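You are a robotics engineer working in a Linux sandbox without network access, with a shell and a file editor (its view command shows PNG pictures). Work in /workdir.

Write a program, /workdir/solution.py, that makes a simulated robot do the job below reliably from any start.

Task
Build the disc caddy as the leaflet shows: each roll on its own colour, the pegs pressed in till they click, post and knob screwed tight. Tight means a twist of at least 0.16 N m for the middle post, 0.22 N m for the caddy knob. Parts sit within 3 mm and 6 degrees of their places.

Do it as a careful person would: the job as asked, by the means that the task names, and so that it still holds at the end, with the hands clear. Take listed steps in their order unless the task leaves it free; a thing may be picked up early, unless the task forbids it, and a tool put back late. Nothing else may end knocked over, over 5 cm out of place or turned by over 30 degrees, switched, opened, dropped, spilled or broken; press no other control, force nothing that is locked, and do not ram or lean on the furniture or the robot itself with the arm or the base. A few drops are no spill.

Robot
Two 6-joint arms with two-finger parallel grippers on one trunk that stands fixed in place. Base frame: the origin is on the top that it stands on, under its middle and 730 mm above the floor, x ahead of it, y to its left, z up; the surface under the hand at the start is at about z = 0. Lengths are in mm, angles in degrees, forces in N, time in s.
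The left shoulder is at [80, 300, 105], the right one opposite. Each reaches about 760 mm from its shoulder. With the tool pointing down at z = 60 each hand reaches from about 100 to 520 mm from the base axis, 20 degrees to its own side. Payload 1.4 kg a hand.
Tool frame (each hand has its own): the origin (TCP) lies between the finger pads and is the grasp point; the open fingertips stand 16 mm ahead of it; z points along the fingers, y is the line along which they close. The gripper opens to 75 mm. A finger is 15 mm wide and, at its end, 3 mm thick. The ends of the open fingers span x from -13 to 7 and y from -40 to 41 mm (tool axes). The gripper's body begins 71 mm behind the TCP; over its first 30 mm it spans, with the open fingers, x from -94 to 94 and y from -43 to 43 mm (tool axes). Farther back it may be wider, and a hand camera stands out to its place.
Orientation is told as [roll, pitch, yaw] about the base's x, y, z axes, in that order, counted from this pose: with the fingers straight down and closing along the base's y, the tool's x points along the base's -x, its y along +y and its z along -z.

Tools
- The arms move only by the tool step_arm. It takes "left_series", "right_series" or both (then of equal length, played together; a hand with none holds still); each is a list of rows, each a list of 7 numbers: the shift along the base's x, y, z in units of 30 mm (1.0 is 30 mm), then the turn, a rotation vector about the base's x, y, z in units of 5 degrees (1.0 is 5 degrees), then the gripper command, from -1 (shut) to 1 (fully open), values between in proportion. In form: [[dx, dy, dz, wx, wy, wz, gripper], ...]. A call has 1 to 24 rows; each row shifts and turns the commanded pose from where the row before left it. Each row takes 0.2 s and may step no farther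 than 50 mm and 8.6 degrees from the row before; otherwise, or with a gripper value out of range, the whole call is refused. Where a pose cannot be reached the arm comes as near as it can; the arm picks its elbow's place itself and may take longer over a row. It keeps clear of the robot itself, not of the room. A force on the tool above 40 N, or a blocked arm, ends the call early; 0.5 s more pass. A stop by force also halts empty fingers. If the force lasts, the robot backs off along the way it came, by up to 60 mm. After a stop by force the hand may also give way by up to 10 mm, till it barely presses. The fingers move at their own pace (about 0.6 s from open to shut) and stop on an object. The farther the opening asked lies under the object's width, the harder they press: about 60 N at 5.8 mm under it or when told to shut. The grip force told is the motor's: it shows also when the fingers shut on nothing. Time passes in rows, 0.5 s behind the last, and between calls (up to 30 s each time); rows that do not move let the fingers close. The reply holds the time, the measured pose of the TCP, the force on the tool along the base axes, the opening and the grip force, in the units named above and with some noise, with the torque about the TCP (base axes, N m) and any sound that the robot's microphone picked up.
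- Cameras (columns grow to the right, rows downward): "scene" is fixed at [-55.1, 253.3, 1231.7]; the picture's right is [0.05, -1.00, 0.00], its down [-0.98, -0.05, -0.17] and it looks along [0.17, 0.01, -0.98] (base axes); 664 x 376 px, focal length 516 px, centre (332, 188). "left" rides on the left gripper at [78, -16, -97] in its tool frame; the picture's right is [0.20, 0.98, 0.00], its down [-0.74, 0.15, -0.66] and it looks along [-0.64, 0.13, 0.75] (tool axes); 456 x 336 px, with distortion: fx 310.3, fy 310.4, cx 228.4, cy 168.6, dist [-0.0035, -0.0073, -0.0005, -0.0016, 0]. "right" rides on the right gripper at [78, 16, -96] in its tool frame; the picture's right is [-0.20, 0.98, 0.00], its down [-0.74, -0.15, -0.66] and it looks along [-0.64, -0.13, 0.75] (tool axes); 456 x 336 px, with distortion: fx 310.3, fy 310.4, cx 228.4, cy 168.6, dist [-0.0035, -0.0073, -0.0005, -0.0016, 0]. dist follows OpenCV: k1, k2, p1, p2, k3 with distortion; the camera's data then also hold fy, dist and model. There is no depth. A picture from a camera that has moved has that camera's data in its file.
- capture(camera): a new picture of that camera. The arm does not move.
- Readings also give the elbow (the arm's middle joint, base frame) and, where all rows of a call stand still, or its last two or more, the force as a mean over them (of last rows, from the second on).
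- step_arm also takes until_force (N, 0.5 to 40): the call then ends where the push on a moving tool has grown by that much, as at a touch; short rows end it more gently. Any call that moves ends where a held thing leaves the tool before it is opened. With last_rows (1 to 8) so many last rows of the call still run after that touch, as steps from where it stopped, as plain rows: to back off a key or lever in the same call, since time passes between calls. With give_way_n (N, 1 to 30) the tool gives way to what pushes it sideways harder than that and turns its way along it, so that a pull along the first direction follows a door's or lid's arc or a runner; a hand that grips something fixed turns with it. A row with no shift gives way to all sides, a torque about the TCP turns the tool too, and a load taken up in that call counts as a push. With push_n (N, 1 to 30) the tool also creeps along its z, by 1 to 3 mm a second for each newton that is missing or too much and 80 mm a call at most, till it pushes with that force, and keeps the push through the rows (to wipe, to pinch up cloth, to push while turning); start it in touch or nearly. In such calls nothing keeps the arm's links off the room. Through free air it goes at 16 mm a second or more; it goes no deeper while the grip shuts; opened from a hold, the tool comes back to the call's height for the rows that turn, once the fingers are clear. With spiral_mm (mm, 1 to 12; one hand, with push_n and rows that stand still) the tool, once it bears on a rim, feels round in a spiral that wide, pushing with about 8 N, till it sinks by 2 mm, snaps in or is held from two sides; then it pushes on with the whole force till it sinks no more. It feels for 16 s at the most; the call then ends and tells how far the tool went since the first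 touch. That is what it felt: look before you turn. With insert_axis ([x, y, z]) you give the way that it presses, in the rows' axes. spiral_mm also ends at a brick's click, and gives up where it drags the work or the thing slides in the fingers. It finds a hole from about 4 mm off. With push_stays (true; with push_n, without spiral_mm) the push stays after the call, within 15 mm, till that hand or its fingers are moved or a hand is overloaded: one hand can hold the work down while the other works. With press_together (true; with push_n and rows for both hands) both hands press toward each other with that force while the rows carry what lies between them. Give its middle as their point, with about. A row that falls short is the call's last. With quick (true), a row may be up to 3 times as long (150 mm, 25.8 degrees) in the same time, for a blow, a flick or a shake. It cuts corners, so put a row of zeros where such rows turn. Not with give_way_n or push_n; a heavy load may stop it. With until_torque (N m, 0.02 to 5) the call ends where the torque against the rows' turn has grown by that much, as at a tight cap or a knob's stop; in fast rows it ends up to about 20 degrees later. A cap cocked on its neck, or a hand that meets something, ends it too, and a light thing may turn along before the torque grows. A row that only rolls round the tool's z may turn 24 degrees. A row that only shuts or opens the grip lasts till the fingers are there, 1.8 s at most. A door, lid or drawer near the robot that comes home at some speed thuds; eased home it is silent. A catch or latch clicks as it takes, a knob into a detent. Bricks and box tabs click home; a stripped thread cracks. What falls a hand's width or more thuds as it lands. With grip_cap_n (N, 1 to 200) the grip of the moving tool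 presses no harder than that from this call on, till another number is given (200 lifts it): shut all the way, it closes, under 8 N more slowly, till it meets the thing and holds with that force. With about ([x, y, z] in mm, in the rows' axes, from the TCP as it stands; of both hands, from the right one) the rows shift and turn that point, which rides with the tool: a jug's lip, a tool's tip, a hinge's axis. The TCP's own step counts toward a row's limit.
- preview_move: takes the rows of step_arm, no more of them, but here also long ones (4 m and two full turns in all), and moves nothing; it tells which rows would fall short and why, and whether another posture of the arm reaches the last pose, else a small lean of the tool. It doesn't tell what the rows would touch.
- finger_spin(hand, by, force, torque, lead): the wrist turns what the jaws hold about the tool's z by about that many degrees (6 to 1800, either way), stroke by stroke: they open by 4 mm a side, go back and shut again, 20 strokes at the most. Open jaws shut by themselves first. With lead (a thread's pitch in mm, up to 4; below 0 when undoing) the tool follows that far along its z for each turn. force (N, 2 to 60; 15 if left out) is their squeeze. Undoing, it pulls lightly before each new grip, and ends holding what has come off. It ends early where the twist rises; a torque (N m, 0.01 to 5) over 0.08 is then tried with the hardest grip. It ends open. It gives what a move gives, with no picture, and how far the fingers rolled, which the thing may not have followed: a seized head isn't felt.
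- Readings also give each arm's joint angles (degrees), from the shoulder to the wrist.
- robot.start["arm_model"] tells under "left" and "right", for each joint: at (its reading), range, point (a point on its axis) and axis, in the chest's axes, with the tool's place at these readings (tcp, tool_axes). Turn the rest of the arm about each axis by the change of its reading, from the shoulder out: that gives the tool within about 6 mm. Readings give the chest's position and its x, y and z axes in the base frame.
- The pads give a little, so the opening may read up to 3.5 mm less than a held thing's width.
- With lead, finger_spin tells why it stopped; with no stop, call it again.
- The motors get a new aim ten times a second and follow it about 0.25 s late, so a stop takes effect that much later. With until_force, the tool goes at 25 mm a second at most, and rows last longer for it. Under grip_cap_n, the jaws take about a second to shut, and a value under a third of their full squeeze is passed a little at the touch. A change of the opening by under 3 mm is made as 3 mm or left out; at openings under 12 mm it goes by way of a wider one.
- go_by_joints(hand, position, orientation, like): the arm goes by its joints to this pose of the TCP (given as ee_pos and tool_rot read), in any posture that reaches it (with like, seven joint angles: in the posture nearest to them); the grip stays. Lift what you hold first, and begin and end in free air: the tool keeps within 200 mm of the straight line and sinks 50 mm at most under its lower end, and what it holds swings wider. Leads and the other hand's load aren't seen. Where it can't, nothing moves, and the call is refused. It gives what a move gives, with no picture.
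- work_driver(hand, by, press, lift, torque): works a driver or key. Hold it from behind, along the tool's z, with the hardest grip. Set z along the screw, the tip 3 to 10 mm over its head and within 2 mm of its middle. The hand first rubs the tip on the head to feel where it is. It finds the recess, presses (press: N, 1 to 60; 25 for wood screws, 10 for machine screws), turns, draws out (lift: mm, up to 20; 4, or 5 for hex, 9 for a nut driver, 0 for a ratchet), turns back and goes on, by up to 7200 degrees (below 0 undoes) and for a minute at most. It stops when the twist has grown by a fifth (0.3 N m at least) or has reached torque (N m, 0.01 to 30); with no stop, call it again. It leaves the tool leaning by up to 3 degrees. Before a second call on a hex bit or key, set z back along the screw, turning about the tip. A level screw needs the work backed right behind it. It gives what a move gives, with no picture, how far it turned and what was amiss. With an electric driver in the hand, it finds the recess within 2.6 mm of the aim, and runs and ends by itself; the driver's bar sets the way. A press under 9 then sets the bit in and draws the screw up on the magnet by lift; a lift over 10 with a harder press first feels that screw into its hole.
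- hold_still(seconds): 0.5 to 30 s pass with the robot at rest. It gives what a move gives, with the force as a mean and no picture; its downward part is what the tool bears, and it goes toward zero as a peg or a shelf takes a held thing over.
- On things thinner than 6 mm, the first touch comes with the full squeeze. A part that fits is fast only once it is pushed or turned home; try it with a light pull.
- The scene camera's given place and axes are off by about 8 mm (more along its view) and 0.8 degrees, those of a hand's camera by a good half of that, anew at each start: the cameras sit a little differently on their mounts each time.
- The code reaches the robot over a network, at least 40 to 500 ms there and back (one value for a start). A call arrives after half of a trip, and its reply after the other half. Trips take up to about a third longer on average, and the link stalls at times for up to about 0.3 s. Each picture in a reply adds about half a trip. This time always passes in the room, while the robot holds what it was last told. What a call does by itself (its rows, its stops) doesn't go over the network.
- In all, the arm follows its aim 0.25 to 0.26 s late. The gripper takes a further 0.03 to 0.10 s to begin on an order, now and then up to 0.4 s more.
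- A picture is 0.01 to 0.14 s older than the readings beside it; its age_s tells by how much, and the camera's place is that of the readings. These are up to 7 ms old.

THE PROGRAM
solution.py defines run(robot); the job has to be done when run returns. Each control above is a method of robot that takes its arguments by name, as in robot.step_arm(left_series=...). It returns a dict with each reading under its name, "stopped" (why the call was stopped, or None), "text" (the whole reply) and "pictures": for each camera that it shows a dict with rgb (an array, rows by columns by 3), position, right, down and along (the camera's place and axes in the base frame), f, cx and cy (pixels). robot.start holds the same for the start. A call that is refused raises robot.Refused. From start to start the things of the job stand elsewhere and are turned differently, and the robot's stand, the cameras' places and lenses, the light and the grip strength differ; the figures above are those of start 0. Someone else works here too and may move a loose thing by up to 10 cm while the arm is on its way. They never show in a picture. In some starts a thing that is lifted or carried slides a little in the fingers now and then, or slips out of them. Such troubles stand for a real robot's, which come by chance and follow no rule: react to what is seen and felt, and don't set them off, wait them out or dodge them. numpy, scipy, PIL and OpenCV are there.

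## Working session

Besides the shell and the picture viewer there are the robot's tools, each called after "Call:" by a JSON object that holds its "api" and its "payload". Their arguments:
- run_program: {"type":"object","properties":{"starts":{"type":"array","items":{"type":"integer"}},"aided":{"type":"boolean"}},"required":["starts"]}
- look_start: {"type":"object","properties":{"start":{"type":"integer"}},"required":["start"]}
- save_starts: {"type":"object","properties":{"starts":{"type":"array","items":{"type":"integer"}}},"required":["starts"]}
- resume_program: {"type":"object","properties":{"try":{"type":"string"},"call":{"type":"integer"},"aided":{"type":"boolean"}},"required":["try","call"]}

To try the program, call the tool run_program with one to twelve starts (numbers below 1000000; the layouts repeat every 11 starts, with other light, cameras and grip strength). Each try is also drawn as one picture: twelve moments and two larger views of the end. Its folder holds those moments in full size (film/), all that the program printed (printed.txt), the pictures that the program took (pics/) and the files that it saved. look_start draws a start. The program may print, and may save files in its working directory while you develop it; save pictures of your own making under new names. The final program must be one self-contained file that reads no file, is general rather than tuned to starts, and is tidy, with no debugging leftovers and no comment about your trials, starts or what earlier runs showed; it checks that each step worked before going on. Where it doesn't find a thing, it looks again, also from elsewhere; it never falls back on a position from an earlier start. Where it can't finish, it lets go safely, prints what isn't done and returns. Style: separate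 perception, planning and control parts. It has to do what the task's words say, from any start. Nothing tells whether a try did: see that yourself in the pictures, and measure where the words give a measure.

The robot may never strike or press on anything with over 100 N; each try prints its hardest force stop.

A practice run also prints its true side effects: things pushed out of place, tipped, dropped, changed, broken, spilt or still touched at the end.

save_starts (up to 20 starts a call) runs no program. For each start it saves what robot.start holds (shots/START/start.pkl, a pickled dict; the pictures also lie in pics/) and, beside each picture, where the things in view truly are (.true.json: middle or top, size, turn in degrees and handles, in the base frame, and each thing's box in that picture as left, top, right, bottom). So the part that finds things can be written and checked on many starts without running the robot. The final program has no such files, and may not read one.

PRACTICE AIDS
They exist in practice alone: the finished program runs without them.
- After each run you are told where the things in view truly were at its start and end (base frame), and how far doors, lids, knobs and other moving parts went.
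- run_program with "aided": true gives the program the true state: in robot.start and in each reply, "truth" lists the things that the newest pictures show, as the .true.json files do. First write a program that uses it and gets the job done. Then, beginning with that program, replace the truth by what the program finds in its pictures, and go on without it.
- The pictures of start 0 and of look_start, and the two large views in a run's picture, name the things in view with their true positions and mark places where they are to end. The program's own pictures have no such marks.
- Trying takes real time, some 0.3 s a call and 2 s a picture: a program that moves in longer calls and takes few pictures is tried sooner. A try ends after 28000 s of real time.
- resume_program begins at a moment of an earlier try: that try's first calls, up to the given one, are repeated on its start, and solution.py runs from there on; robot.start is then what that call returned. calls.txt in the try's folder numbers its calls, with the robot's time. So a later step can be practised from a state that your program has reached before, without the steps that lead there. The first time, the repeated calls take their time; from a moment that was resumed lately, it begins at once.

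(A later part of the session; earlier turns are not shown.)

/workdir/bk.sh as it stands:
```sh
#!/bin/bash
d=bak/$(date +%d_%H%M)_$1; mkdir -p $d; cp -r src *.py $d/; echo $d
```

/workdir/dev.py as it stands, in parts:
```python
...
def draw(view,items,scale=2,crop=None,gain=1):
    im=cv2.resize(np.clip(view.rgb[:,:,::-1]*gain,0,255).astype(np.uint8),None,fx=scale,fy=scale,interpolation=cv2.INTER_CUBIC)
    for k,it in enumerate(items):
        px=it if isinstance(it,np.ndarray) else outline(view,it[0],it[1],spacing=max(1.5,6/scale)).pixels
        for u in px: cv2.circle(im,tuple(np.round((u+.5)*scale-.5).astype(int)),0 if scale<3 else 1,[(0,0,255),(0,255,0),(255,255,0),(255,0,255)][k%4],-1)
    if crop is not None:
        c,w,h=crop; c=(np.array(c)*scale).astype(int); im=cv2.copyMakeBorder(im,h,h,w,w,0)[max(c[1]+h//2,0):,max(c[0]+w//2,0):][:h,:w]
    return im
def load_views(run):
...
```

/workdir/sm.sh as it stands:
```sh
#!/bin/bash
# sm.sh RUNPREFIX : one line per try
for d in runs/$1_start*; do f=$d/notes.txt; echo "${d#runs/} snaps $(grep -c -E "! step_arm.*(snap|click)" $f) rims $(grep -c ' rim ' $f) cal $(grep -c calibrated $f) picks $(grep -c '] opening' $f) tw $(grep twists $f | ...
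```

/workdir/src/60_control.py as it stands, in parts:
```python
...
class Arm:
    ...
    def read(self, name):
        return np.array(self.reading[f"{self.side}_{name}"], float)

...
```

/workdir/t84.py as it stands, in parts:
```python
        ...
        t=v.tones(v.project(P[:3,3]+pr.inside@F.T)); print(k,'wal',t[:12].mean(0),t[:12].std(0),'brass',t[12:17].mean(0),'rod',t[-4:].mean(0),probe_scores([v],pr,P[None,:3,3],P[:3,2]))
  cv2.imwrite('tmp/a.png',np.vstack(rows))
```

Call:
{"api": "run_program", "payload": {"starts": [118,119,120,121,122,123,124,125,126,127,128,129]}}

```text
start 118: the program ran to its end; ended at 1800 s after 916 calls; force stops 0; side effects: none; picture: runs/062_start118/film.png
truly, at the start (base frame, mm): caddy base middle [283.0, 153.0, 18.0], turned -83.0 degrees; disc roll middle [295.0, -97.0, 24.0], turned 89.0 degrees; disc roll middle [106.0, 83.0, 24.0], turned 96.0 degrees; disc roll middle [264.0, -15.0, 24.0], turned 115.0 degrees; disc roll middle [159.0, -103.0, 24.0], turned 69.0 degrees; disc roll middle [368.0, -12.0, 24.0], turned 88.0 degrees; caddy lid middle [419.0, 441.0, 13.0], turned 86.0 degrees; brass collar middle [385.0, -79.0, 8.0], turned 109.0 degrees; guide peg middle [146.0, 507.0, 48.0], turned 112.0 degrees; guide peg middle [161.0, 470.0, 48.0], turned 112.0 degrees; guide peg middle [207.0, 359.0, 48.0], turned 112.0 degrees; guide peg middle [190.0, 525.0, 48.0], turned 112.0 degrees; guide peg middle [205.0, 488.0, 48.0], turned 112.0 degrees; guide peg middle [251.0, 377.0, 48.0], turned 112.0 degrees; middle post middle [316.0, -195.0, 72.0], turned 84.0 degrees; caddy knob middle [261.0, -208.0, 19.0], turned 105.0 degrees
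truly, at the end (base frame, mm): caddy base middle [283.0, 153.0, 18.0], turned -83.0 degrees; disc roll middle [225.0, 145.0, 46.0], turned 16.0 degrees; disc roll middle [271.0, 96.0, 46.0], turned 115.0 degrees; disc roll middle [333.0, 126.0, 46.0], turned 179.0 degrees; disc roll middle [325.0, 192.0, 46.0], turned 148.0 degrees; disc roll middle [257.0, 205.0, 46.0], turned -152.0 degrees; caddy lid middle [283.0, 153.0, 127.0], turned 31.0 degrees; brass collar middle [282.0, 154.0, 148.0], turned 117.0 degrees; guide peg middle [345.0, 91.0, 64.0], turned 57.0 degrees; guide peg middle [243.0, 74.0, 65.0], turned -2.0 degrees; guide peg middle [195.0, 167.0, 64.0], turned 2.0 degrees; guide peg middle [268.0, 241.0, 64.0], turned 33.0 degrees; guide peg middle [328.0, 229.0, 64.0], turned 45.0 degrees; guide peg middle [361.0, 194.0, 64.0], turned 112.0 degrees; guide peg middle [369.0, 134.0, 64.0], turned 17.0 degrees; guide peg middle [291.0, 66.0, 64.0], turned -4.0 degrees
Trouble: stopped on the way: stopped in row 5 (left hand): the held thing left the tool; the commanded pose is now the measured one
The caddy is built.

start 119: the program ran to its end; ended at 1855 s after 1094 calls; force stops 0; side effects: none; picture: runs/062_start119/film.png
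truly, at the start (base frame, mm): caddy base middle [260.0, 47.0, 18.0], turned -88.0 degrees; disc roll middle [294.0, -179.0, 24.0], turned 75.0 degrees; disc roll middle [154.0, -114.0, 24.0], turned 102.0 degrees; disc roll middle [291.0, -107.0, 24.0], turned 88.0 degrees; disc roll middle [168.0, -195.0, 24.0], turned 83.0 degrees; disc roll middle [396.0, -104.0, 24.0], turned 94.0 degrees; caddy lid middle [482.0, 301.0, 13.0], turned 99.0 degrees; brass collar middle [375.0, -166.0, 8.0], turned 85.0 degrees; guide peg middle [200.0, 376.0, 48.0], turned 74.0 degrees; guide peg middle [189.0, 338.0, 48.0], turned 74.0 degrees; guide peg middle [177.0, 299.0, 48.0], turned 74.0 degrees; guide peg middle [166.0, 261.0, 48.0], turned 74.0 degrees; guide peg middle [155.0, 222.0, 48.0], turned 74.0 degrees; guide peg middle [246.0, 362.0, 48.0], turned 74.0 degrees; guide peg middle [235.0, 324.0, 48.0], turned 74.0 degrees; guide peg middle [223.0, 286.0, 48.0], turned 74.0 degrees
truly, at the end (base frame, mm): caddy base middle [260.0, 47.0, 18.0], turned -89.0 degrees; disc roll middle [202.0, 47.0, 46.0], turned 134.0 degrees; disc roll middle [244.0, -8.0, 46.0], turned 55.0 degrees; disc roll middle [309.0, 14.0, 46.0], turned 74.0 degrees; disc roll middle [307.0, 84.0, 46.0], turned 86.0 degrees; disc roll middle [242.0, 102.0, 46.0], turned 111.0 degrees; caddy lid middle [260.0, 47.0, 127.0], turned 47.0 degrees; brass collar middle [260.0, 47.0, 148.0], turned 131.0 degrees; guide peg middle [342.0, 79.0, 65.0], turned -49.0 degrees; guide peg middle [255.0, 135.0, 64.0], turned -24.0 degrees; guide peg middle [175.0, 69.0, 64.0], turned -30.0 degrees; guide peg middle [213.0, -27.0, 64.0], turned -36.0 degrees; guide peg middle [316.0, -21.0, 64.0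], turned -15.0 degrees; guide peg middle [313.0, 118.0, 64.0], turned 17.0 degrees; guide peg middle [209.0, 119.0, 64.0], turned -6.0 degrees; guide peg middle [176.0, 21.0, 64.0], turned -20.0 degrees
Trouble: the hand is held back
The caddy is built.

start 120: the program ran to its end; ended at 1442 s after 891 calls; force stops 0; side effects: none; picture: runs/062_start120/film.png
truly, at the start (base frame, mm): caddy base middle [297.0, 262.0, 18.0], turned -93.0 degrees; disc roll middle [290.0, 10.0, 24.0], turned 77.0 degrees; disc roll middle [125.0, 133.0, 24.0], turned 101.0 degrees; disc roll middle [273.0, 84.0, 24.0], turned 86.0 degrees; disc roll middle [187.0, 2.0, 24.0], turned 50.0 degrees; disc roll middle [384.0, 95.0, 24.0], turned 72.0 degrees; caddy lid middle [433.0, 531.0, 13.0], turned 90.0 degrees; brass collar middle [352.0, -2.0, 8.0], turned 79.0 degrees; guide peg middle [121.0, 588.0, 48.0], turned 108.0 degrees; guide peg middle [133.0, 550.0, 48.0], turned 108.0 degrees; guide peg middle [146.0, 512.0, 48.0], turned 108.0 degrees; guide peg middle [158.0, 474.0, 48.0], turned 108.0 degrees; guide peg middle [167.0, 603.0, 48.0], turned 108.0 degrees; guide peg middle [179.0, 565.0, 48.0], turned 108.0 degrees; guide peg middle [191.0, 527.0, 48.0], turned 108.0 degrees; guide peg middle [204.0, 489.0, 48.0], turned 108.0 degrees
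truly, at the end (base frame, mm): caddy base middle [297.0, 262.0, 18.0], turned -93.0 degrees; disc roll middle [238.0, 264.0, 46.0], turned -1.0 degrees; disc roll middle [276.0, 208.0, 46.0], turned 128.0 degrees; disc roll middle [343.0, 226.0, 46.0], turned 133.0 degrees; disc roll middle [346.0, 292.0, 46.0], turned 117.0 degrees; disc roll middle [282.0, 318.0, 46.0], turned 169.0 degrees; caddy lid middle [297.0, 262.0, 127.0], turned 48.0 degrees; brass collar middle [296.0, 262.0, 148.0], turned 115.0 degrees; guide peg middle [355.0, 329.0, 65.0], turned 57.0 degrees; guide peg middle [251.0, 338.0, 64.0], turned 24.0 degrees; guide peg middle [210.0, 243.0, 64.0], turned 7.0 degrees; guide peg middle [289.0, 174.0, 64.0], turned 17.0 degrees; guide peg middle [378.0, 227.0, 64.0], turned 59.0 degrees; guide peg middle [381.0, 288.0, 64.0], turned 78.0 degrees; guide peg middle [298.0, 350.0, 64.0], turned 48.0 degrees; guide peg middle [213.0, 291.0, 64.0], turned -16.0 degrees
The caddy is built.

start 121: the program ran to its end; ended at 1242 s after 922 calls; force stops 0; side effects: none; picture: runs/062_start121/film.png
truly, at the start (base frame, mm): caddy base middle [283.0, 427.0, 18.0], turned -92.0 degrees; disc roll middle [227.0, 147.0, 24.0], turned 96.0 degrees; disc roll middle [172.0, 244.0, 24.0], turned 96.0 degrees; disc roll middle [243.0, 248.0, 24.0], turned 85.0 degrees; disc roll middle [114.0, 126.0, 24.0], turned 86.0 degrees; disc roll middle [351.0, 251.0, 24.0], turned 100.0 degrees; caddy lid middle [321.0, 715.0, 13.0], turned 97.0 degrees; brass collar middle [365.0, 179.0, 8.0], turned 81.0 degrees; guide peg middle [72.0, 715.0, 48.0], turned 90.0 degrees; guide peg middle [72.0, 675.0, 48.0], turned 90.0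 degrees; guide peg middle [72.0, 635.0, 48.0], turned 90.0 degrees; guide peg middle [72.0, 595.0, 48.0], turned 90.0 degrees; guide peg middle [72.0, 555.0, 48.0], turned 90.0 degrees; guide peg middle [120.0, 715.0, 48.0], turned 90.0 degrees; guide peg middle [120.0, 675.0, 48.0], turned 90.0 degrees; guide peg middle [120.0, 635.0, 48.0], turned 90.0 degrees
truly, at the end (base frame, mm): caddy base middle [283.0, 427.0, 18.0], turned -92.0 degrees; disc roll middle [224.0, 429.0, 46.0], turned 127.0 degrees; disc roll middle [329.0, 390.0, 46.0], turned 105.0 degrees; disc roll middle [331.0, 459.0, 46.0], turned 160.0 degrees; disc roll middle [267.0, 482.0, 46.0], turned 176.0 degrees; caddy lid middle [283.0, 426.0, 127.0], turned 69.0 degrees; brass collar middle [283.0, 427.0, 148.0], turned 133.0 degrees; guide peg middle [335.0, 355.0, 64.0], turned -76.0 degrees; guide peg middle [199.0, 455.0, 64.0], turned 50.0 degrees; guide peg middle [340.0, 494.0, 64.0], turned 24.0 degrees; guide peg middle [367.0, 454.0, 64.0], turned -60.0 degrees; guide peg middle [365.0, 393.0, 64.0], turned 19.0 degrees; guide peg middle [276.0, 339.0, 64.0], turned 16.0 degrees; guide peg middle [197.0, 406.0, 64.0], turned 77.0 degrees; guide peg middle [237.0, 502.0, 64.0], turned 62.0 degrees; middle post middle [283.0, 427.0, 94.0], turned -135.0 degrees
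The caddy is built.

start 122: the program ran to its end; ended at 1285 s after 902 calls; force stops 0; side effects: none; picture: runs/062_start122/film.png
truly, at the start (base frame, mm): caddy base middle [271.0, 271.0, 18.0], turned -95.0 degrees; disc roll middle [274.0, -3.0, 24.0], turned 86.0 degrees; disc roll middle [100.0, 146.0, 24.0], turned 88.0 degrees; disc roll middle [259.0, 116.0, 24.0], turned 91.0 degrees; disc roll middle [122.0, 42.0, 24.0], turned 100.0 degrees; disc roll middle [364.0, 59.0, 24.0], turned 64.0 degrees; caddy lid middle [434.0, 539.0, 13.0], turned 82.0 degrees; brass collar middle [376.0, -11.0, 8.0], turned 64.0 degrees; guide peg middle [171.0, 600.0, 48.0], turned 96.0 degrees; guide peg middle [175.0, 561.0, 48.0], turned 96.0 degrees; guide peg middle [179.0, 521.0, 48.0], turned 96.0 degrees; guide peg middle [183.0, 481.0, 48.0], turned 96.0 degrees; guide peg middle [219.0, 605.0, 48.0], turned 96.0 degrees; guide peg middle [223.0, 565.0, 48.0], turned 96.0 degrees; guide peg middle [227.0, 526.0, 48.0], turned 96.0 degrees; guide peg middle [231.0, 486.0, 48.0], turned 96.0 degrees
truly, at the end (base frame, mm): caddy base middle [271.0, 271.0, 18.0], turned -95.0 degrees; disc roll middle [212.0, 276.0, 46.0], turned 8.0 degrees; disc roll middle [248.0, 217.0, 46.0], turned 125.0 degrees; disc roll middle [315.0, 233.0, 46.0], turned 134.0 degrees; disc roll middle [319.0, 301.0, 46.0], turned 172.0 degrees; disc roll middle [258.0, 327.0, 46.0], turned 166.0 degrees; caddy lid middle [271.0, 271.0, 127.0], turned 43.0 degrees; brass collar middle [270.0, 271.0, 148.0], turned 103.0 degrees; guide peg middle [319.0, 197.0, 64.0], turned 66.0 degrees; guide peg middle [215.0, 203.0, 64.0], turned 39.0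 degrees; guide peg middle [188.0, 303.0, 64.0], turned 67.0 degrees; guide peg middle [275.0, 359.0, 64.0], turned 51.0 degrees; guide peg middle [356.0, 294.0, 64.0], turned 73.0 degrees; guide peg middle [350.0, 234.0, 64.0], turned 40.0 degrees; guide peg middle [260.0, 184.0, 64.0], turned 13.0 degrees; guide peg middle [184.0, 255.0, 64.0], turned -7.0 degrees
The caddy is built.

start 123: the program ran to its end; ended at 1264 s after 942 calls; force stops 0; side effects: none; picture: runs/062_start123/film.png
truly, at the start (base frame, mm): caddy base middle [322.0, 357.0, 18.0], turned -95.0 degrees; disc roll middle [296.0, 115.0, 24.0], turned 97.0 degrees; disc roll middle [134.0, 224.0, 24.0], turned 99.0 degrees; disc roll middle [214.0, 187.0, 24.0], turned 93.0 degrees; disc roll middle [107.0, 121.0, 24.0], turned 54.0 degrees; caddy lid middle [427.0, 602.0, 13.0], turned 86.0 degrees; brass collar middle [354.0, 70.0, 8.0], turned 82.0 degrees; guide peg middle [164.0, 708.0, 48.0], turned 75.0 degrees; guide peg middle [211.0, 696.0, 48.0], turned 75.0 degrees; guide peg middle [200.0, 657.0, 48.0], turned 75.0 degrees; middle post middle [426.0, 43.0, 72.0], turned 93.0 degrees; caddy knob middle [287.0, 11.0, 19.0], turned 87.0 degrees; blossom disc middle [381.0, -187.0, 35.0], turned -90.0 degrees; blossom disc middle [343.0, -187.0, 35.0], turned -90.0 degrees; tree foot middle [305.0, -378.0, 16.0], turned -90.0 degrees; blossom disc middle [305.0, -187.0, 35.0], turned -90.0 degrees
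truly, at the end (base frame, mm): caddy base middle [322.0, 357.0, 18.0], turned -95.0 degrees; disc roll middle [264.0, 363.0, 46.0], turned -90.0 degrees; disc roll middle [299.0, 305.0, 46.0], turned -21.0 degrees; disc roll middle [367.0, 318.0, 46.0], turned 162.0 degrees; disc roll middle [371.0, 386.0, 46.0], turned -148.0 degrees; disc roll middle [308.0, 413.0, 46.0], turned 138.0 degrees; caddy lid middle [322.0, 357.0, 127.0], turned 58.0 degrees; brass collar middle [322.0, 357.0, 148.0], turned 123.0 degrees; guide peg middle [407.0, 380.0, 64.0], turned 111.0 degrees; guide peg middle [240.0, 389.0, 64.0], turned 24.0 degrees; guide peg middle [235.0, 341.0, 64.0], turned 59.0 degrees; guide peg middle [280.0, 434.0, 64.0], turned 39.0 degrees; guide peg middle [383.0, 421.0, 64.0], turned 23.0 degrees; middle post middle [322.0, 357.0, 94.0], turned -155.0 degrees; caddy knob middle [322.0, 357.0, 175.0], turned -180.0 degrees; tree foot middle [305.0, -378.0, 16.0], turned -90.0 degrees
Trouble: the knob is not where it was
The caddy is built.

start 124: the program ran to its end; ended at 1363 s after 866 calls; force stops 0; side effects: none; picture: runs/062_start124/film.png
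truly, at the start (base frame, mm): caddy base middle [297.0, 276.0, 18.0], turned -91.0 degrees; disc roll middle [321.0, 17.0, 24.0], turned 86.0 degrees; disc roll middle [115.0, 109.0, 24.0], turned 126.0 degrees; disc roll middle [290.0, 112.0, 24.0], turned 83.0 degrees; disc roll middle [209.0, 62.0, 24.0], turned 102.0 degrees; disc roll middle [372.0, 121.0, 24.0], turned 73.0 degrees; caddy lid middle [401.0, 532.0, 13.0], turned 95.0 degrees; brass collar middle [393.0, 35.0, 8.0], turned 101.0 degrees; guide peg middle [146.0, 588.0, 48.0], turned 95.0 degrees; guide peg middle [149.0, 548.0, 48.0], turned 95.0 degrees; guide peg middle [153.0, 508.0, 48.0], turned 95.0 degrees; guide peg middle [156.0, 468.0, 48.0], turned 95.0 degrees; guide peg middle [160.0, 429.0, 48.0], turned 95.0 degrees; guide peg middle [194.0, 592.0, 48.0], turned 95.0 degrees; guide peg middle [197.0, 552.0, 48.0], turned 95.0 degrees; guide peg middle [201.0, 512.0, 48.0], turned 95.0 degrees
truly, at the end (base frame, mm): caddy base middle [296.0, 276.0, 18.0], turned -92.0 degrees; disc roll middle [237.0, 278.0, 46.0], turned 7.0 degrees; disc roll middle [277.0, 222.0, 46.0], turned 133.0 degrees; disc roll middle [342.0, 242.0, 46.0], turned 127.0 degrees; disc roll middle [344.0, 309.0, 46.0], turned 165.0 degrees; disc roll middle [280.0, 333.0, 46.0], turned 167.0 degrees; caddy lid middle [297.0, 276.0, 127.0], turned 54.0 degrees; brass collar middle [296.0, 276.0, 148.0], turned 133.0 degrees; guide peg middle [349.0, 205.0, 64.0], turned -71.0 degrees; guide peg middle [245.0, 204.0, 64.0], turned 35.0 degrees; guide peg middle [212.0, 303.0, 64.0], turned -33.0 degrees; guide peg middle [296.0, 365.0, 64.0], turned 41.0 degrees; guide peg middle [353.0, 344.0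, 64.0], turned 15.0 degrees; guide peg middle [380.0, 304.0, 64.0], turned 54.0 degrees; guide peg middle [378.0, 244.0, 64.0], turned 35.0 degrees; guide peg middle [291.0, 188.0, 64.0], turned 7.0 degrees
The caddy is built.

start 125: the program ran to its end; ended at 1581 s after 869 calls; force stops 0; side effects: none; picture: runs/062_start125/film.png
truly, at the start (base frame, mm): caddy base middle [318.0, 265.0, 18.0], turned -88.0 degrees; disc roll middle [307.0, -5.0, 24.0], turned 89.0 degrees; disc roll middle [124.0, 135.0, 24.0], turned 84.0 degrees; disc roll middle [205.0, 107.0, 24.0], turned 104.0 degrees; disc roll middle [221.0, -4.0, 24.0], turned 100.0 degrees; disc roll middle [295.0, 74.0, 24.0], turned 96.0 degrees; caddy lid middle [432.0, 516.0, 13.0], turned 93.0 degrees; brass collar middle [397.0, 6.0, 8.0], turned 122.0 degrees; guide peg middle [171.0, 592.0, 48.0], turned 66.0 degrees; guide peg middle [155.0, 556.0, 48.0], turned 66.0 degrees; guide peg middle [138.0, 519.0, 48.0], turned 66.0 degrees; guide peg middle [122.0, 483.0, 48.0], turned 66.0 degrees; guide peg middle [105.0, 447.0, 48.0], turned 66.0 degrees; guide peg middle [215.0, 573.0, 48.0], turned 66.0 degrees; guide peg middle [199.0, 536.0, 48.0], turned 66.0 degrees; guide peg middle [182.0, 500.0, 48.0], turned 66.0 degrees
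truly, at the end (base frame, mm): caddy base middle [318.0, 265.0, 18.0], turned -88.0 degrees; disc roll middle [259.0, 264.0, 46.0], turned 16.0 degrees; disc roll middle [301.0, 210.0, 46.0], turned 121.0 degrees; disc roll middle [366.0, 232.0, 46.0], turned 88.0 degrees; disc roll middle [364.0, 300.0, 46.0], turned 160.0 degrees; disc roll middle [297.0, 319.0, 46.0], turned -147.0 degrees; caddy lid middle [318.0, 264.0, 127.0], turned 54.0 degrees; brass collar middle [318.0, 264.0, 148.0], turned 153.0 degrees; guide peg middle [399.0, 298.0, 64.0], turned 22.0 degrees; guide peg middle [375.0, 197.0, 64.0], turned -27.0 degrees; guide peg middle [271.0, 190.0, 64.0], turned -39.0 degrees; guide peg middle [232.0, 286.0, 64.0], turned 13.0 degrees; guide peg middle [311.0, 353.0, 64.0], turned -36.0 degrees; guide peg middle [402.0, 238.0, 64.0], turned 5.0 degrees; guide peg middle [318.0, 177.0, 64.0], turned -25.0 degrees; guide peg middle [234.0, 238.0, 64.0], turned -24.0 degrees
The caddy is built.

start 126: the program ran to its end; ended at 1458 s after 1085 calls; force stops 0; side effects: none; picture: runs/062_start126/film.png
truly, at the start (base frame, mm): caddy base middle [298.0, 257.0, 18.0], turned -81.0 degrees; disc roll middle [337.0, -38.0, 24.0], turned 119.0 degrees; disc roll middle [122.0, 160.0, 24.0], turned 117.0 degrees; disc roll middle [252.0, 74.0, 24.0], turned 88.0 degrees; disc roll middle [156.0, 62.0, 24.0], turned 56.0 degrees; disc roll middle [370.0, 69.0, 24.0], turned 111.0 degrees; caddy lid middle [414.0, 531.0, 13.0], turned 82.0 degrees; brass collar middle [436.0, 86.0, 8.0], turned 100.0 degrees; guide peg middle [184.0, 581.0, 48.0], turned 58.0 degrees; guide peg middle [163.0, 548.0, 48.0], turned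 58.0 degrees; guide peg middle [141.0, 514.0, 48.0], turned 58.0 degrees; guide peg middle [120.0, 480.0, 48.0], turned 58.0 degrees; guide peg middle [98.0, 447.0, 48.0], turned 58.0 degrees; middle post middle [437.0, -74.0, 72.0], turned 79.0 degrees; caddy knob middle [176.0, -55.0, 19.0], turned 89.0 degrees; blossom disc middle [381.0, -288.0, 35.0], turned -90.0 degrees
truly, at the end (base frame, mm): caddy base middle [298.0, 257.0, 18.0], turned -81.0 degrees; disc roll middle [241.0, 249.0, 46.0], turned 40.0 degrees; disc roll middle [290.0, 200.0, 46.0], turned 138.0 degrees; disc roll middle [349.0, 230.0, 46.0], turned 153.0 degrees; disc roll middle [338.0, 298.0, 46.0], turned 127.0 degrees; disc roll middle [272.0, 310.0, 46.0], turned -136.0 degrees; caddy lid middle [298.0, 258.0, 127.0], turned 40.0 degrees; brass collar middle [298.0, 258.0, 148.0], turned 100.0 degrees; guide peg middle [375.0, 300.0, 64.0], turned 2.0 degrees; guide peg middle [363.0, 197.0, 64.0], turned -27.0 degrees; guide peg middle [261.0, 177.0, 64.0], turned -41.0 degrees; guide peg middle [210.0, 268.0, 64.0], turned -69.0 degrees; guide peg middle [281.0, 344.0, 64.0], turned -37.0 degrees; guide peg middle [385.0, 240.0, 64.0], turned 15.0 degrees; guide peg middle [309.0, 169.0, 64.0], turned -24.0 degrees; guide peg middle [218.0, 220.0, 64.0], turned -23.0 degrees
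Trouble: the hand is held back
Trouble: stopped on the way: stopped in row 5 (left hand): the held thing left the tool; the commanded pose is now the measured one
The caddy is built.

start 127: the program ran to its end; ended at 1487 s after 1067 calls; force stops 0; side effects: none; picture: runs/062_start127/film.png
truly, at the start (base frame, mm): caddy base middle [248.0, 312.0, 18.0], turned -97.0 degrees; disc roll middle [270.0, 44.0, 24.0], turned 84.0 degrees; disc roll middle [156.0, 136.0, 24.0], turned 78.0 degrees; disc roll middle [254.0, 148.0, 24.0], turned 94.0 degrees; disc roll middle [190.0, 52.0, 24.0], turned 84.0 degrees; disc roll middle [374.0, 140.0, 24.0], turned 101.0 degrees; caddy lid middle [385.0, 576.0, 13.0], turned 86.0 degrees; brass collar middle [352.0, 52.0, 8.0], turned 107.0 degrees; guide peg middle [95.0, 658.0, 48.0], turned 104.0 degrees; guide peg middle [105.0, 619.0, 48.0], turned 104.0 degrees; guide peg middle [114.0, 581.0, 48.0], turned 104.0 degrees; guide peg middle [124.0, 542.0, 48.0], turned 104.0 degrees; guide peg middle [134.0, 503.0, 48.0], turned 104.0 degrees; guide peg middle [141.0, 670.0, 48.0], turned 104.0 degrees; guide peg middle [151.0, 631.0, 48.0], turned 104.0 degrees; guide peg middle [161.0, 592.0, 48.0], turned 104.0 degrees
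truly, at the end (base frame, mm): caddy base middle [248.0, 312.0, 18.0], turned -97.0 degrees; disc roll middle [190.0, 319.0, 46.0], turned -99.0 degrees; disc roll middle [223.0, 261.0, 46.0], turned 63.0 degrees; disc roll middle [290.0, 273.0, 46.0], turned 131.0 degrees; disc roll middle [299.0, 340.0, 46.0], turned 140.0 degrees; disc roll middle [237.0, 368.0, 46.0], turned -171.0 degrees; caddy lid middle [248.0, 311.0, 127.0], turned 51.0 degrees; brass collar middle [249.0, 312.0, 148.0], turned 151.0 degrees; guide peg middle [293.0, 236.0, 64.0], turned -71.0 degrees; guide peg middle [190.0, 245.0, 64.0], turned 29.0 degrees; guide peg middle [167.0, 347.0, 65.0], turned 86.0 degrees; guide peg middle [256.0, 400.0, 64.0], turned 31.0 degrees; guide peg middle [311.0, 374.0, 64.0], turned 45.0 degrees; guide peg middle [334.0, 332.0, 64.0], turned 120.0 degrees; guide peg middle [327.0, 272.0, 64.0], turned 33.0 degrees; guide peg middle [234.0, 225.0, 64.0], turned 7.0 degrees
The caddy is built.

start 128: the program ran to its end; ended at 1442 s after 999 calls; force stops 0; side effects: none; picture: runs/062_start128/film.png
truly, at the start (base frame, mm): caddy base middle [281.0, 265.0, 18.0], turned -92.0 degrees; disc roll middle [305.0, 21.0, 24.0], turned 81.0 degrees; disc roll middle [94.0, 136.0, 24.0], turned 126.0 degrees; disc roll middle [303.0, 98.0, 24.0], turned 82.0 degrees; disc roll middle [195.0, -8.0, 24.0], turned 98.0 degrees; disc roll middle [392.0, 84.0, 24.0], turned 108.0 degrees; caddy lid middle [406.0, 522.0, 13.0], turned 89.0 degrees; brass collar middle [399.0, 4.0, 8.0], turned 110.0 degrees; guide peg middle [151.0, 477.0, 48.0], turned 69.0 degrees; middle post middle [319.0, -95.0, 72.0], turned 92.0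 degrees; caddy knob middle [183.0, -99.0, 19.0], turned 108.0 degrees; blossom disc middle [381.0, -288.0, 35.0], turned -90.0 degrees; blossom disc middle [343.0, -288.0, 35.0], turned -90.0 degrees; blossom disc middle [305.0, -288.0, 35.0], turned -90.0 degrees; blossom rack middle [305.0, -288.0, 12.0], turned -90.0 degrees; blossom disc middle [362.0, -188.0, 35.0], turned -90.0 degrees
truly, at the end (base frame, mm): caddy base middle [281.0, 261.0, 18.0], turned -90.0 degrees; disc roll middle [223.0, 262.0, 46.0], turned 4.0 degrees; disc roll middle [264.0, 206.0, 46.0], turned 173.0 degrees; disc roll middle [329.0, 228.0, 46.0], turned 124.0 degrees; disc roll middle [328.0, 296.0, 46.0], turned 163.0 degrees; disc roll middle [263.0, 316.0, 46.0], turned -149.0 degrees; caddy lid middle [281.0, 261.0, 127.0], turned 46.0 degrees; brass collar middle [282.0, 261.0, 148.0], turned 146.0 degrees; guide peg middle [364.0, 292.0, 65.0], turned 83.0 degrees; guide peg middle [336.0, 192.0, 65.0], turned 5.0 degrees; guide peg middle [232.0, 188.0, 64.0], turned 12.0 degrees; guide peg middle [197.0, 285.0, 64.0], turned -61.0 degrees; guide peg middle [278.0, 350.0, 64.0], turned 10.0 degrees; guide peg middle [364.0, 231.0, 64.0], turned 53.0 degrees; guide peg middle [278.0, 173.0, 64.0], turned -17.0 degrees; guide peg middle [197.0, 237.0, 64.0], turned 53.0 degrees
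Trouble: the peg did not click
Trouble: the peg did not click
Trouble: the peg did not click
Trouble: the peg did not click
The caddy is built.

start 129: the program ran to its end; ended at 1402 s after 942 calls; force stops 0; side effects: none; picture: runs/062_start129/film.png
truly, at the start (base frame, mm): caddy base middle [283.0, 153.0, 18.0], turned -83.0 degrees; disc roll middle [295.0, -97.0, 24.0], turned 89.0 degrees; disc roll middle [106.0, 83.0, 24.0], turned 96.0 degrees; disc roll middle [264.0, -15.0, 24.0], turned 115.0 degrees; disc roll middle [159.0, -103.0, 24.0], turned 69.0 degrees; disc roll middle [368.0, -12.0, 24.0], turned 88.0 degrees; caddy lid middle [419.0, 441.0, 13.0], turned 86.0 degrees; brass collar middle [385.0, -79.0, 8.0], turned 109.0 degrees; guide peg middle [146.0, 507.0, 48.0], turned 112.0 degrees; guide peg middle [161.0, 470.0, 48.0], turned 112.0 degrees; guide peg middle [176.0, 433.0, 48.0], turned 112.0 degrees; guide peg middle [192.0, 396.0, 48.0], turned 112.0 degrees; guide peg middle [207.0, 359.0, 48.0], turned 112.0 degrees; guide peg middle [190.0, 525.0, 48.0], turned 112.0 degrees; guide peg middle [205.0, 488.0, 48.0], turned 112.0 degrees; guide peg middle [221.0, 451.0, 48.0], turned 112.0 degrees
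truly, at the end (base frame, mm): caddy base middle [282.0, 154.0, 18.0], turned -83.0 degrees; disc roll middle [224.0, 145.0, 46.0], turned 15.0 degrees; disc roll middle [272.0, 96.0, 46.0], turned 116.0 degrees; disc roll middle [334.0, 126.0, 46.0], turned 105.0 degrees; disc roll middle [324.0, 193.0, 46.0], turned 148.0 degrees; disc roll middle [256.0, 205.0, 46.0], turned 73.0 degrees; caddy lid middle [283.0, 153.0, 127.0], turned 31.0 degrees; brass collar middle [282.0, 153.0, 148.0], turned 125.0 degrees; guide peg middle [345.0, 92.0, 65.0], turned 58.0 degrees; guide peg middle [243.0, 74.0, 64.0], turned -2.0 degrees; guide peg middle [195.0, 167.0, 64.0], turned 2.0 degrees; guide peg middle [268.0, 241.0, 64.0], turned 30.0 degrees; guide peg middle [327.0, 229.0, 64.0], turned 45.0 degrees; guide peg middle [361.0, 194.0, 64.0], turned 25.0 degrees; guide peg middle [369.0, 134.0, 64.0], turned 12.0 degrees; guide peg middle [291.0, 66.0, 64.0], turned -1.0 degrees
Trouble: stopped on the way: stopped in row 6 (left hand): the held thing left the tool; the commanded pose is now the measured one
Trouble: the collar is not where it was
The caddy is built.
```

```bash
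cd /workdir && ./bk.sh w12b; ./sm.sh 062; echo; a=$(grep -n "did not click" runs/062_start128/notes.txt | head -1 | cut -d: -f1); b=$(grep -n "did not click" runs/062_start128/notes.txt | tail -1 | cut -d: -f1); sed -n "$((a-22)),$((b+30))p" runs/062_start128/notes.txt | grep -v -E "settle|  ! preview|in rack|\] rack" | cut -c1-170
```

```text
bak/29_1557_w12b
062_start118 snaps 10 rims 1 cal 1 picks 20 tw 0.47 0.46  z -0.14 0.01 0 [222 p45 t519] TROUBLE stopped on the way: stopped in row 5  
062_start119 snaps 10 rims 4 cal 2 picks 21 tw 0.49 0.44  z 0.08 0.27 0 [148 p41 t282] TROUBLE the hand is held back 
062_start120 snaps 10 rims 3 cal 1 picks 19 tw 0.37 0.46  z -0.02 -0.19 0 
062_start121 snaps 10 rims 0 cal 1 picks 19 tw 0.48 0.47  z -0.07 0.16 0 
062_start122 snaps 10 rims 0 cal 1 picks 19 tw 0.37 0.46  z -0.03 0.03 0 
062_start123 snaps 10 rims 1 cal 1 picks 19 tw 0.41 0.45  z 0.06 0.09 0 [803 p128 t970] TROUBLE the knob is not where it was 
062_start124 snaps 10 rims 0 cal 1 picks 19 tw 0.47 0.45  z 0.03 -0.11 0 
062_start125 snaps 10 rims 0 cal 1 picks 19 tw 0.41 0.43  z 0.17 0.34 0 
062_start126 snaps 10 rims 9 cal 1 picks 20 tw 0.47 0.46  z 0.17 -0.51 0 [178 p35 t221] TROUBLE the hand is held back [443 p72 t582] TROUBLE stopped on the way: stopped in row 5  
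062_start127 snaps 10 rims 1 cal 1 picks 19 tw 0.56 0.46  z -0.88 -0.12 0 
062_start128 snaps 10 rims 2 cal 1 picks 19 tw 0.49 0.44  z 0.86 -0.02 0 [548 p91 t776] TROUBLE the peg did not click [571 p94 t806] TROUBLE the peg did not click [595 p97 t837] TROUBLE the peg did not click [617 p100 t865] TROUBLE the peg did not click 
062_start129 snaps 10 rims 1 cal 1 picks 20 tw 0.47 0.48  z 0.22 0.38 0 [165 p32 t348] TROUBLE stopped on the way: stopped in row 6  [766 p128 t1053] TROUBLE the collar is not where it was 

[528 p89 t752] opening 10.7 54.9 held [-0.62  0.94 72.04]
[530 p89 t753] bring peg 37 twist 80
[534 p90 t761] held peg [ 0.23  0.63 -0.56 -0.19 -0.1   0.  ] 0.93 38 [ 0.73  0.45 -2.23 -0.17 -0.99  0.  ] 0.95 39
[534 p90 t761] base [ 0.13 -0.4   1.03  0.18 -0.25  0.3 ] 0.76 1041
[536 p91 t763] held peg [ 1.    0.53 -0.68 -0.19  0.25  0.  ] 0.61 25 [-0.56  0.27  1.83 -0.08 -6.45  0.  ] 0.86 36
[536 p91 t763] base [-0.45 -0.58  1.28  0.04 -0.35 -0.28] 0.71 941
[540 p91 t767] aligned 2.7 [ 0.32 -0.4  15.12]
[541 p91 t768] down 3 [-0.75 -0.14  5.71] [0.4 0.4 4.7]
[543 p91 t770] press [ 0.4   1.4  -2.1   0.46 -0.21  0.19] [ 0.8 -0.2  7.2] False
[544 p91 t772] press [ 0.5   1.7  -4.1   0.46 -0.21  0.19] [ 1.2 -0.7 10.7] False
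[544 p91 t772] pressed [0.22 1.59 1.95] None
[546 p91 t774] press [ 0.4   2.1  -2.4   0.6  -0.19  0.18] [ 1.2 -0.7 17.9] False
[547 p91 t775] press [ 0.2   2.5  -4.1   0.94 -0.06  0.15] [ 0.  -0.7 19.4] False
[548 p91 t776] press [ 1.3   5.   -7.3   2.09 -0.52  0.13] [ 0.6  0.5 23.6] False
[548 p91 t776] pressed [ 4.36  5.49 -4.52] None
[548 p91 t776] TROUBLE the peg did not click
[554 p92 t785] bring peg 39 twist -5
[558 p93 t792] held peg [ 1.14  0.24  1.12 -0.2   0.25 -0.  ] 0.63 27 [ 3.33  0.12  0.88 -0.14  4.26 -0.  ] 0.82 37
[558 p93 t792] base [-0.93  5.24  1.06 -0.61  0.34 -2.64] 0.79 954
[560 p94 t794] held peg [ 1.26  0.2   0.79 -0.17  0.36 -0.  ] 0.69 29 [ 5.23 -0.06 15.03 -0.06  5.91 -0.  ] 0.8 40
[560 p94 t794] base [-0.58  0.48  1.09 -0.7   0.46  0.09] 0.73 810
[563 p94 t797] aligned 2.0 [-0.21 -0.14 14.45]
[564 p94 t799] down 3 [0.91 0.05 3.68] [-2.3  0.2  0.5]
[566 p94 t801] press [ 1.9  -1.   -1.6  -0.47 -0.18 -0.28] [-0.3 -0.7  6.5] False
[567 p94 t802] press [ 1.6  -2.7  -5.1  -0.64 -0.07 -0.37] [-1.   0.9  8.2] False
[567 p94 t802] pressed [ 1.57 -3.09 -0.97] None
[569 p94 t804] press [ 0.8  -0.3  -1.9  -0.24 -0.56 -0.31] [ 0.4  0.1 15.7] False
[570 p94 t805] press [ 1.6  -1.1  -3.   -0.18 -0.48 -0.41] [ 0.9 -0.2 19.3] False
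[571 p94 t806] press [ 4.2  -2.4  -5.   -0.56 -1.07 -0.4 ] [-0.6 -0.4 22.5] False
[571 p94 t806] pressed [ 4.04 -7.08 -5.4 ] None
[571 p94 t806] TROUBLE the peg did not click
[578 p95 t815] bring peg 39 twist -85
[582 p96 t822] held peg [ 1.36  0.57  0.9  -0.3   0.28  0.  ] 0.52 23 [ 4.7   0.39  2.5  -0.25  4.64 -0.  ] 0.77 37
[582 p96 t822] base [ 2.81 -1.98  0.19 -0.64  0.49  1.04] 0.8 724
[584 p97 t824] held peg [-0.51 -0.14  1.15 -0.02 -0.14 -0.  ] 0.9 35 [-1.41  0.05  3.09 -0.07 -0.07 -0.  ] 0.92 35
[584 p97 t824] base [-0.08 -0.17 -0.7  -0.66  0.33 -0.01] 0.79 694
[586 p97 t826] aligned 1.4 [-0.47  0.27 13.65]
[587 p97 t828] down 3 [-0.35 -0.22  2.51] [ 0.2 -0.7  1. ]
[589 p97 t830] press [-2.2  -1.8  -2.9  -0.58  0.82 -0.21] [-0.9  0.2  2.2] False
[590 p97 t831] press [-1.6  -3.1  -5.9  -0.73  0.66 -0.21] [0.8 0.  7. ] False
[590 p97 t831] pressed [-4.65 -2.1  -3.43] None
[592 p97 t833] press [-0.4  -1.   -2.6  -0.44  0.25 -0.2 ] [ 0.8 -1.8 15.3] False
[593 p97 t834] press [-1.1  -1.2  -3.7  -0.41  0.34 -0.21] [ 1.1 -0.9 17.8] False
[594 p97 t836] press [-1.6  -2.   -5.8  -0.51  0.69 -0.21] [ 0.8 -0.1 22.6] False
[595 p97 t837] press [-2.7  -3.2  -8.5  -0.58  1.45 -0.04] [-0.9 -0.6 24. ] False
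[595 p97 t837] pressed [ -9.2   -2.29 -11.11] None
[595 p97 t837] TROUBLE the peg did not click
[602 p98 t846] bring peg 40 twist -35
[606 p99 t852] held peg [ 1.    0.18  1.58 -0.19  0.23 -0.  ] 0.75 36 [ 1.77  0.16  1.23 -0.14  1.53  0.  ] 0.8 39
[606 p99 t852] base [ 0.66 -7.14  0.47 -0.99 -0.27  3.94] 0.82 1127
[608 p100 t854] held peg [ 1.42  0.25  0.62 -0.23  0.45 -0.  ] 0.69 34 [ 4.79 -0.02  8.89 -0.05  3.55  0.  ] 0.87 48
[608 p100 t854] base [-0.44 -0.37  0.11 -0.91 -0.24 -0.21] 0.79 1056
[609 p100 t856] aligned 1.2 [ 0.29  0.21 13.32]
[610 p100 t857] down 3 [-1.68 -0.4   1.8 ] [2.2 1.1 1.1]
[612 p100 t859] press [-0.1  -2.6  -3.4  -0.31 -0.07 -0.4 ] [-1.2 -0.1  4. ] False
[613 p100 t860] press [-0.2  -2.9  -3.6  -0.36  0.02 -0.41] [-0.1  1.1  9.6] False
[613 p100 t860] pressed [-4.58 -3.05 -2.01] None
[615 p100 t862] press [-0.1  -1.1  -0.9   0.05 -0.09 -0.3 ] [ 0.2  1.9 17.3] False
[616 p100 t864] press [ 0.3  -0.7  -1.7   0.14 -0.04 -0.4 ] [ 1.1  0.5 21.1] False
[617 p100 t865] press [ 11.7  -13.3  -11.2   -3.01  -2.19  -0.47] [ 1.2 -1.4 15.1] False
[617 p100 t865] pressed [ -2.63 -24.91 -13.77] None
[617 p100 t865] TROUBLE the peg did not click
[620 p101 t868] held search peg [ 25.51  -0.19 -24.22   0.16  31.76   0.04] 0.95 62
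[623 p101 t876] bring peg 31 twist 70
[626 p102 t881] held peg [-0.23 -0.06  0.38  0.15 -0.11 -0.01] 0.97 63 [-0.38 -0.09  0.22  0.12 -0.89 -0.01] 0.97 63
[626 p102 t881] base [-0.9   2.1   1.18 -0.24  0.19  0.47] 0.76 827
[628 p103 t884] held peg [-0.51  0.01  0.81  0.1  -0.18 -0.01] 1.0 64 [-0.66 -0.03  0.59  0.06 -1.14 -0.  ] 1.0 64
[628 p103 t884] base [-0.69 -0.35  0.74 -0.27  0.23  0.1 ] 0.76 894
[632 p103 t888] aligned 1.8 [ 0.1  -0.28 14.78]
[633 p103 t889] down 3 [ 1.11 -0.1   6.88] [-1.5 -2.8  6. ]
[635 p103 t891] press [-0.9  -0.5  -1.2  -0.2   0.35  0.05] [ 0.  -1.2  7.8] False
[636 p103 t892] press [-1.4  -0.6  -3.4  -0.28  0.83 -0.01] [ 0.4 -1.1  9.9] False
[636 p103 t892] pressed [-1.31  0.73  3.75] None
[638 p103 t895] press [-2.8  -0.5  -3.2  -0.08  1.01  0.14] [-0.1 -3.7 13.4] False
[639 p103 t896] press [-3.1  -0.6  -4.5  -0.15  1.08  0.34] [-0.1 -2.  18.2] False
[640 p103 t897]   ! step_arm ['heard: snap']
[640 p103 t897] press [-4.2  -1.2  -8.6   0.05  1.52  0.17] [ 0.2  1.4 19.4] True
[640 p103 t897] pressed [-4.12  2.52 -3.76] True
[642 p103 t900] CHECKPOINT 12 call 642
```

```bash
cd /workdir && cat > t88.py <<'EOF'
exec(open('dev.py').read())
start,LOG,V=load_views('062_start128')
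ims=[]
for k in (89,90,91,92,93,94,96,97,99,100,101,103):
    fits=[e for e in LOG if e['kind']=='fit' and e['pic']==k and e['name']=='peg']
    items=[fits[0]['px'].astype(float)] if fits else []
    if len(fits)>1:
        b=max(fits[1:],key=lambda e:e['count']*e['support']); items.append(b['px'].astype(float))
    im=draw(V[k],items,scale=2,crop=((228,100),300,400),gain=1.3)
    cv2.putText(im,str(k),(5,20),0,.7,(255,255,255),2); ims.append(im)
cv2.imwrite('tmp/a.png',np.vstack([np.hstack(ims[:6]),np.hstack(ims[6:])]))
EOF
python3 t88.py
```

```text
(no output)
```

View /workdir/tmp/a.png

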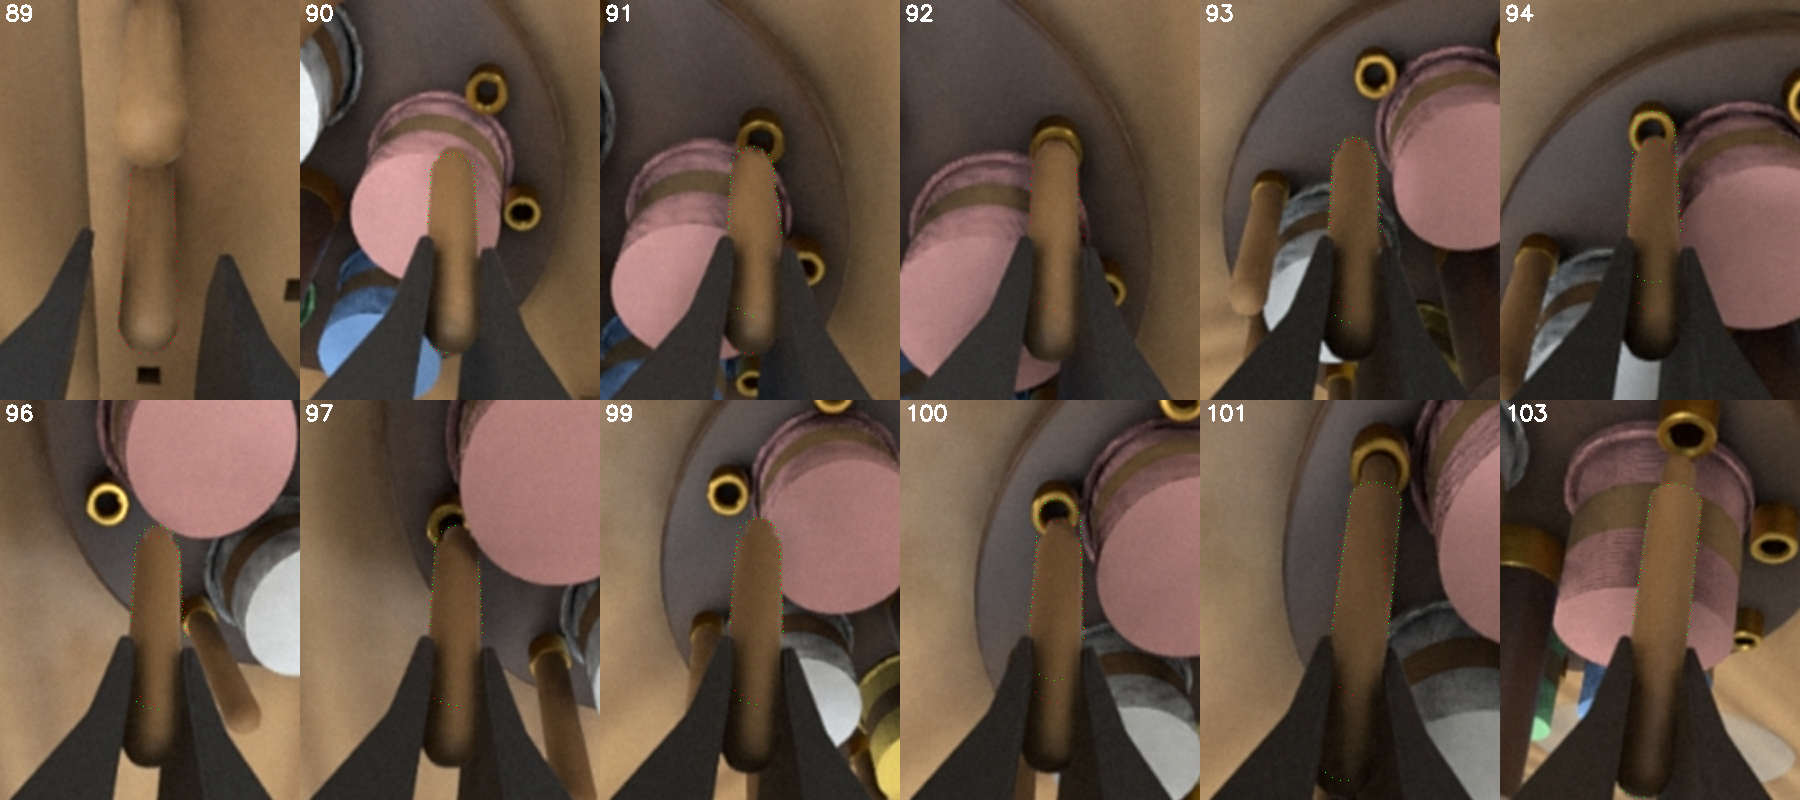

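```bash
cd /workdir && cat > t89.py <<'EOF'
import glob,re,collections,numpy as np
pat=re.compile(r'\[(\d+) p(\d+) t\d+\] held (.*?) \[(.*?)\] ([\d.]+) (\d+) \[(.*?)\] ([\d.]+) (\d+)')
N=collections.Counter(); A=collections.Counter()
for f in sorted(glob.glob('runs/04[4-8]_*/notes.txt')+glob.glob('runs/059_*/notes.txt')+glob.glob('runs/06[0-2]_*/notes.txt')):
    L=open(f).read().split('\n'); n=0
    for i,l in enumerate(L):
        if '] opening' in l: n=0
        m=pat.match(l)
        if not m or 'search' in l: continue
        n+=1
        kind=m[3].split()[-1]; N[kind]+=1
        s1,c1,s2,c2=float(m[5]),int(m[6]),float(m[8]),int(m[9])
        if s2>s1+0.2 and c2>c1:
            A[kind]+=1
            nxt=[x for x in L[i+1:i+60] if 'TROUBLE' in x or 'CHECKP' in x][:1]
            print(f.split('/')[1],'p'+m[2],kind,'look',n,s1,c1,'->',s2,c2,np.array(m[7].split(),float)[[0,2,4]],'TROUBLE' if nxt and 'TROUBLE' in nxt[0] else '')
print(N,A)
EOF
python3 t89.py
```

```text
044_start37 p127 knob look 1 0.22 18 -> 0.96 85 [ 2.12  5.07 -2.67] 
044_start39 p133 knob look 1 0.7 57 -> 0.9 72 [-0.79 -0.23 -3.56] 
044_start40 p98 peg look 1 0.6 25 -> 0.86 38 [ 3.97 -5.54 -0.69] 
044_start47 p132 knob look 1 0.61 47 -> 0.97 75 [-1.9  -1.22 -7.97] 
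044_start47 p133 knob look 2 0.65 50 -> 0.97 74 [-2.06 -0.9  -7.82] 
045_start52 p32 roll look 1 0.42 125 -> 0.93 277 [-0.73  6.98 -2.34] 
045_start57 p64 roll look 1 0.42 124 -> 0.96 288 [1.95 6.29 1.64] 
045_start60 p80 peg look 2 0.69 25 -> 0.91 31 [-1.85  5.12 -4.04] 
046_start64 p54 roll look 1 0.64 191 -> 0.9 282 [ 8.91  8.9  -1.06] 
046_start64 p68 roll look 2 0.34 99 -> 0.62 180 [ 7.920e+00  1.227e+01 -1.000e-02] TROUBLE
046_start65 p46 roll look 1 0.36 95 -> 0.93 261 [3.31 6.07 2.06] 
046_start66 p46 roll look 1 0.43 118 -> 0.9 278 [ 9.5  11.31 -0.46] 
046_start66 p58 roll look 1 0.46 131 -> 0.93 275 [3.84 3.66 1.76] 
046_start66 p92 peg look 2 0.7 31 -> 0.93 40 [ 0.68 -3.67 -2.11] 
046_start70 p130 knob look 1 0.74 64 -> 0.95 83 [-0.44  0.06 -3.14] 
048_start77 p128 knob look 1 0.7 62 -> 0.91 79 [-1.49 -0.49 -3.51] 
048_start80 p22 post look 1 0.71 156 -> 0.93 208 [-1.99 12.69 -3.13] 
048_start82 p54 roll look 1 0.59 173 -> 0.93 294 [ 1.79 12.22 -0.48] 
059_start85 p96 peg look 2 0.71 30 -> 0.93 39 [-0.8   3.99 -3.3 ] 
059_start86 p45 roll look 1 0.49 136 -> 0.98 287 [ 2.26  2.43 -2.64] 
059_start86 p77 roll look 1 0.38 110 -> 0.9 279 [ 4.52 11.74  0.06] 
059_start91 p128 knob look 1 0.64 56 -> 0.98 83 [-0.79 -0.95 -3.71] 
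059_start92 p128 knob look 1 0.72 66 -> 0.97 87 [-0.03  0.26 -3.18] 
059_start93 p104 peg look 1 0.66 27 -> 0.93 38 [ 4.09 -8.42 -1.61] 
059_start93 p106 peg look 3 0.55 23 -> 1.0 54 [10.84  1.17 11.89] 
060_start104 p90 peg look 1 0.6 24 -> 0.85 35 [ 3.22 -4.27 -0.23] 
060_start97 p75 roll look 1 0.48 132 -> 0.91 264 [ 1.77 12.73 -0.4 ] 
061_start108 p85 peg look 2 0.7 30 -> 0.91 41 [ 0.91  6.4  -2.64] TROUBLE
061_start117 p124 collar look 1 0.33 17 -> 0.97 60 [ 1.72  8.37 -0.09] 
061_start96 p41 roll look 1 0.62 202 -> 0.86 284 [2.32 3.34 0.57] 
062_start119 p43 post look 5 0.68 155 -> 0.9 209 [ 2.98 12.03  0.4 ] 
062_start124 p126 knob look 1 0.76 64 -> 0.99 83 [ 0.74 -0.61 -3.1 ] 
062_start127 p23 post look 2 0.61 147 -> 0.88 200 [ 5.72 16.03  1.35] 
062_start128 p91 peg look 2 0.61 25 -> 0.86 36 [-0.56  1.83 -6.45] TROUBLE
062_start128 p96 peg look 5 0.52 23 -> 0.77 37 [4.7  2.5  4.64] TROUBLE
Counter({'peg': 2010, 'roll': 941, 'post': 234, 'knob': 196, 'lid': 193, 'collar': 188}) Counter({'roll': 12, 'peg': 10, 'knob': 9, 'post': 3, 'collar': 1})
```

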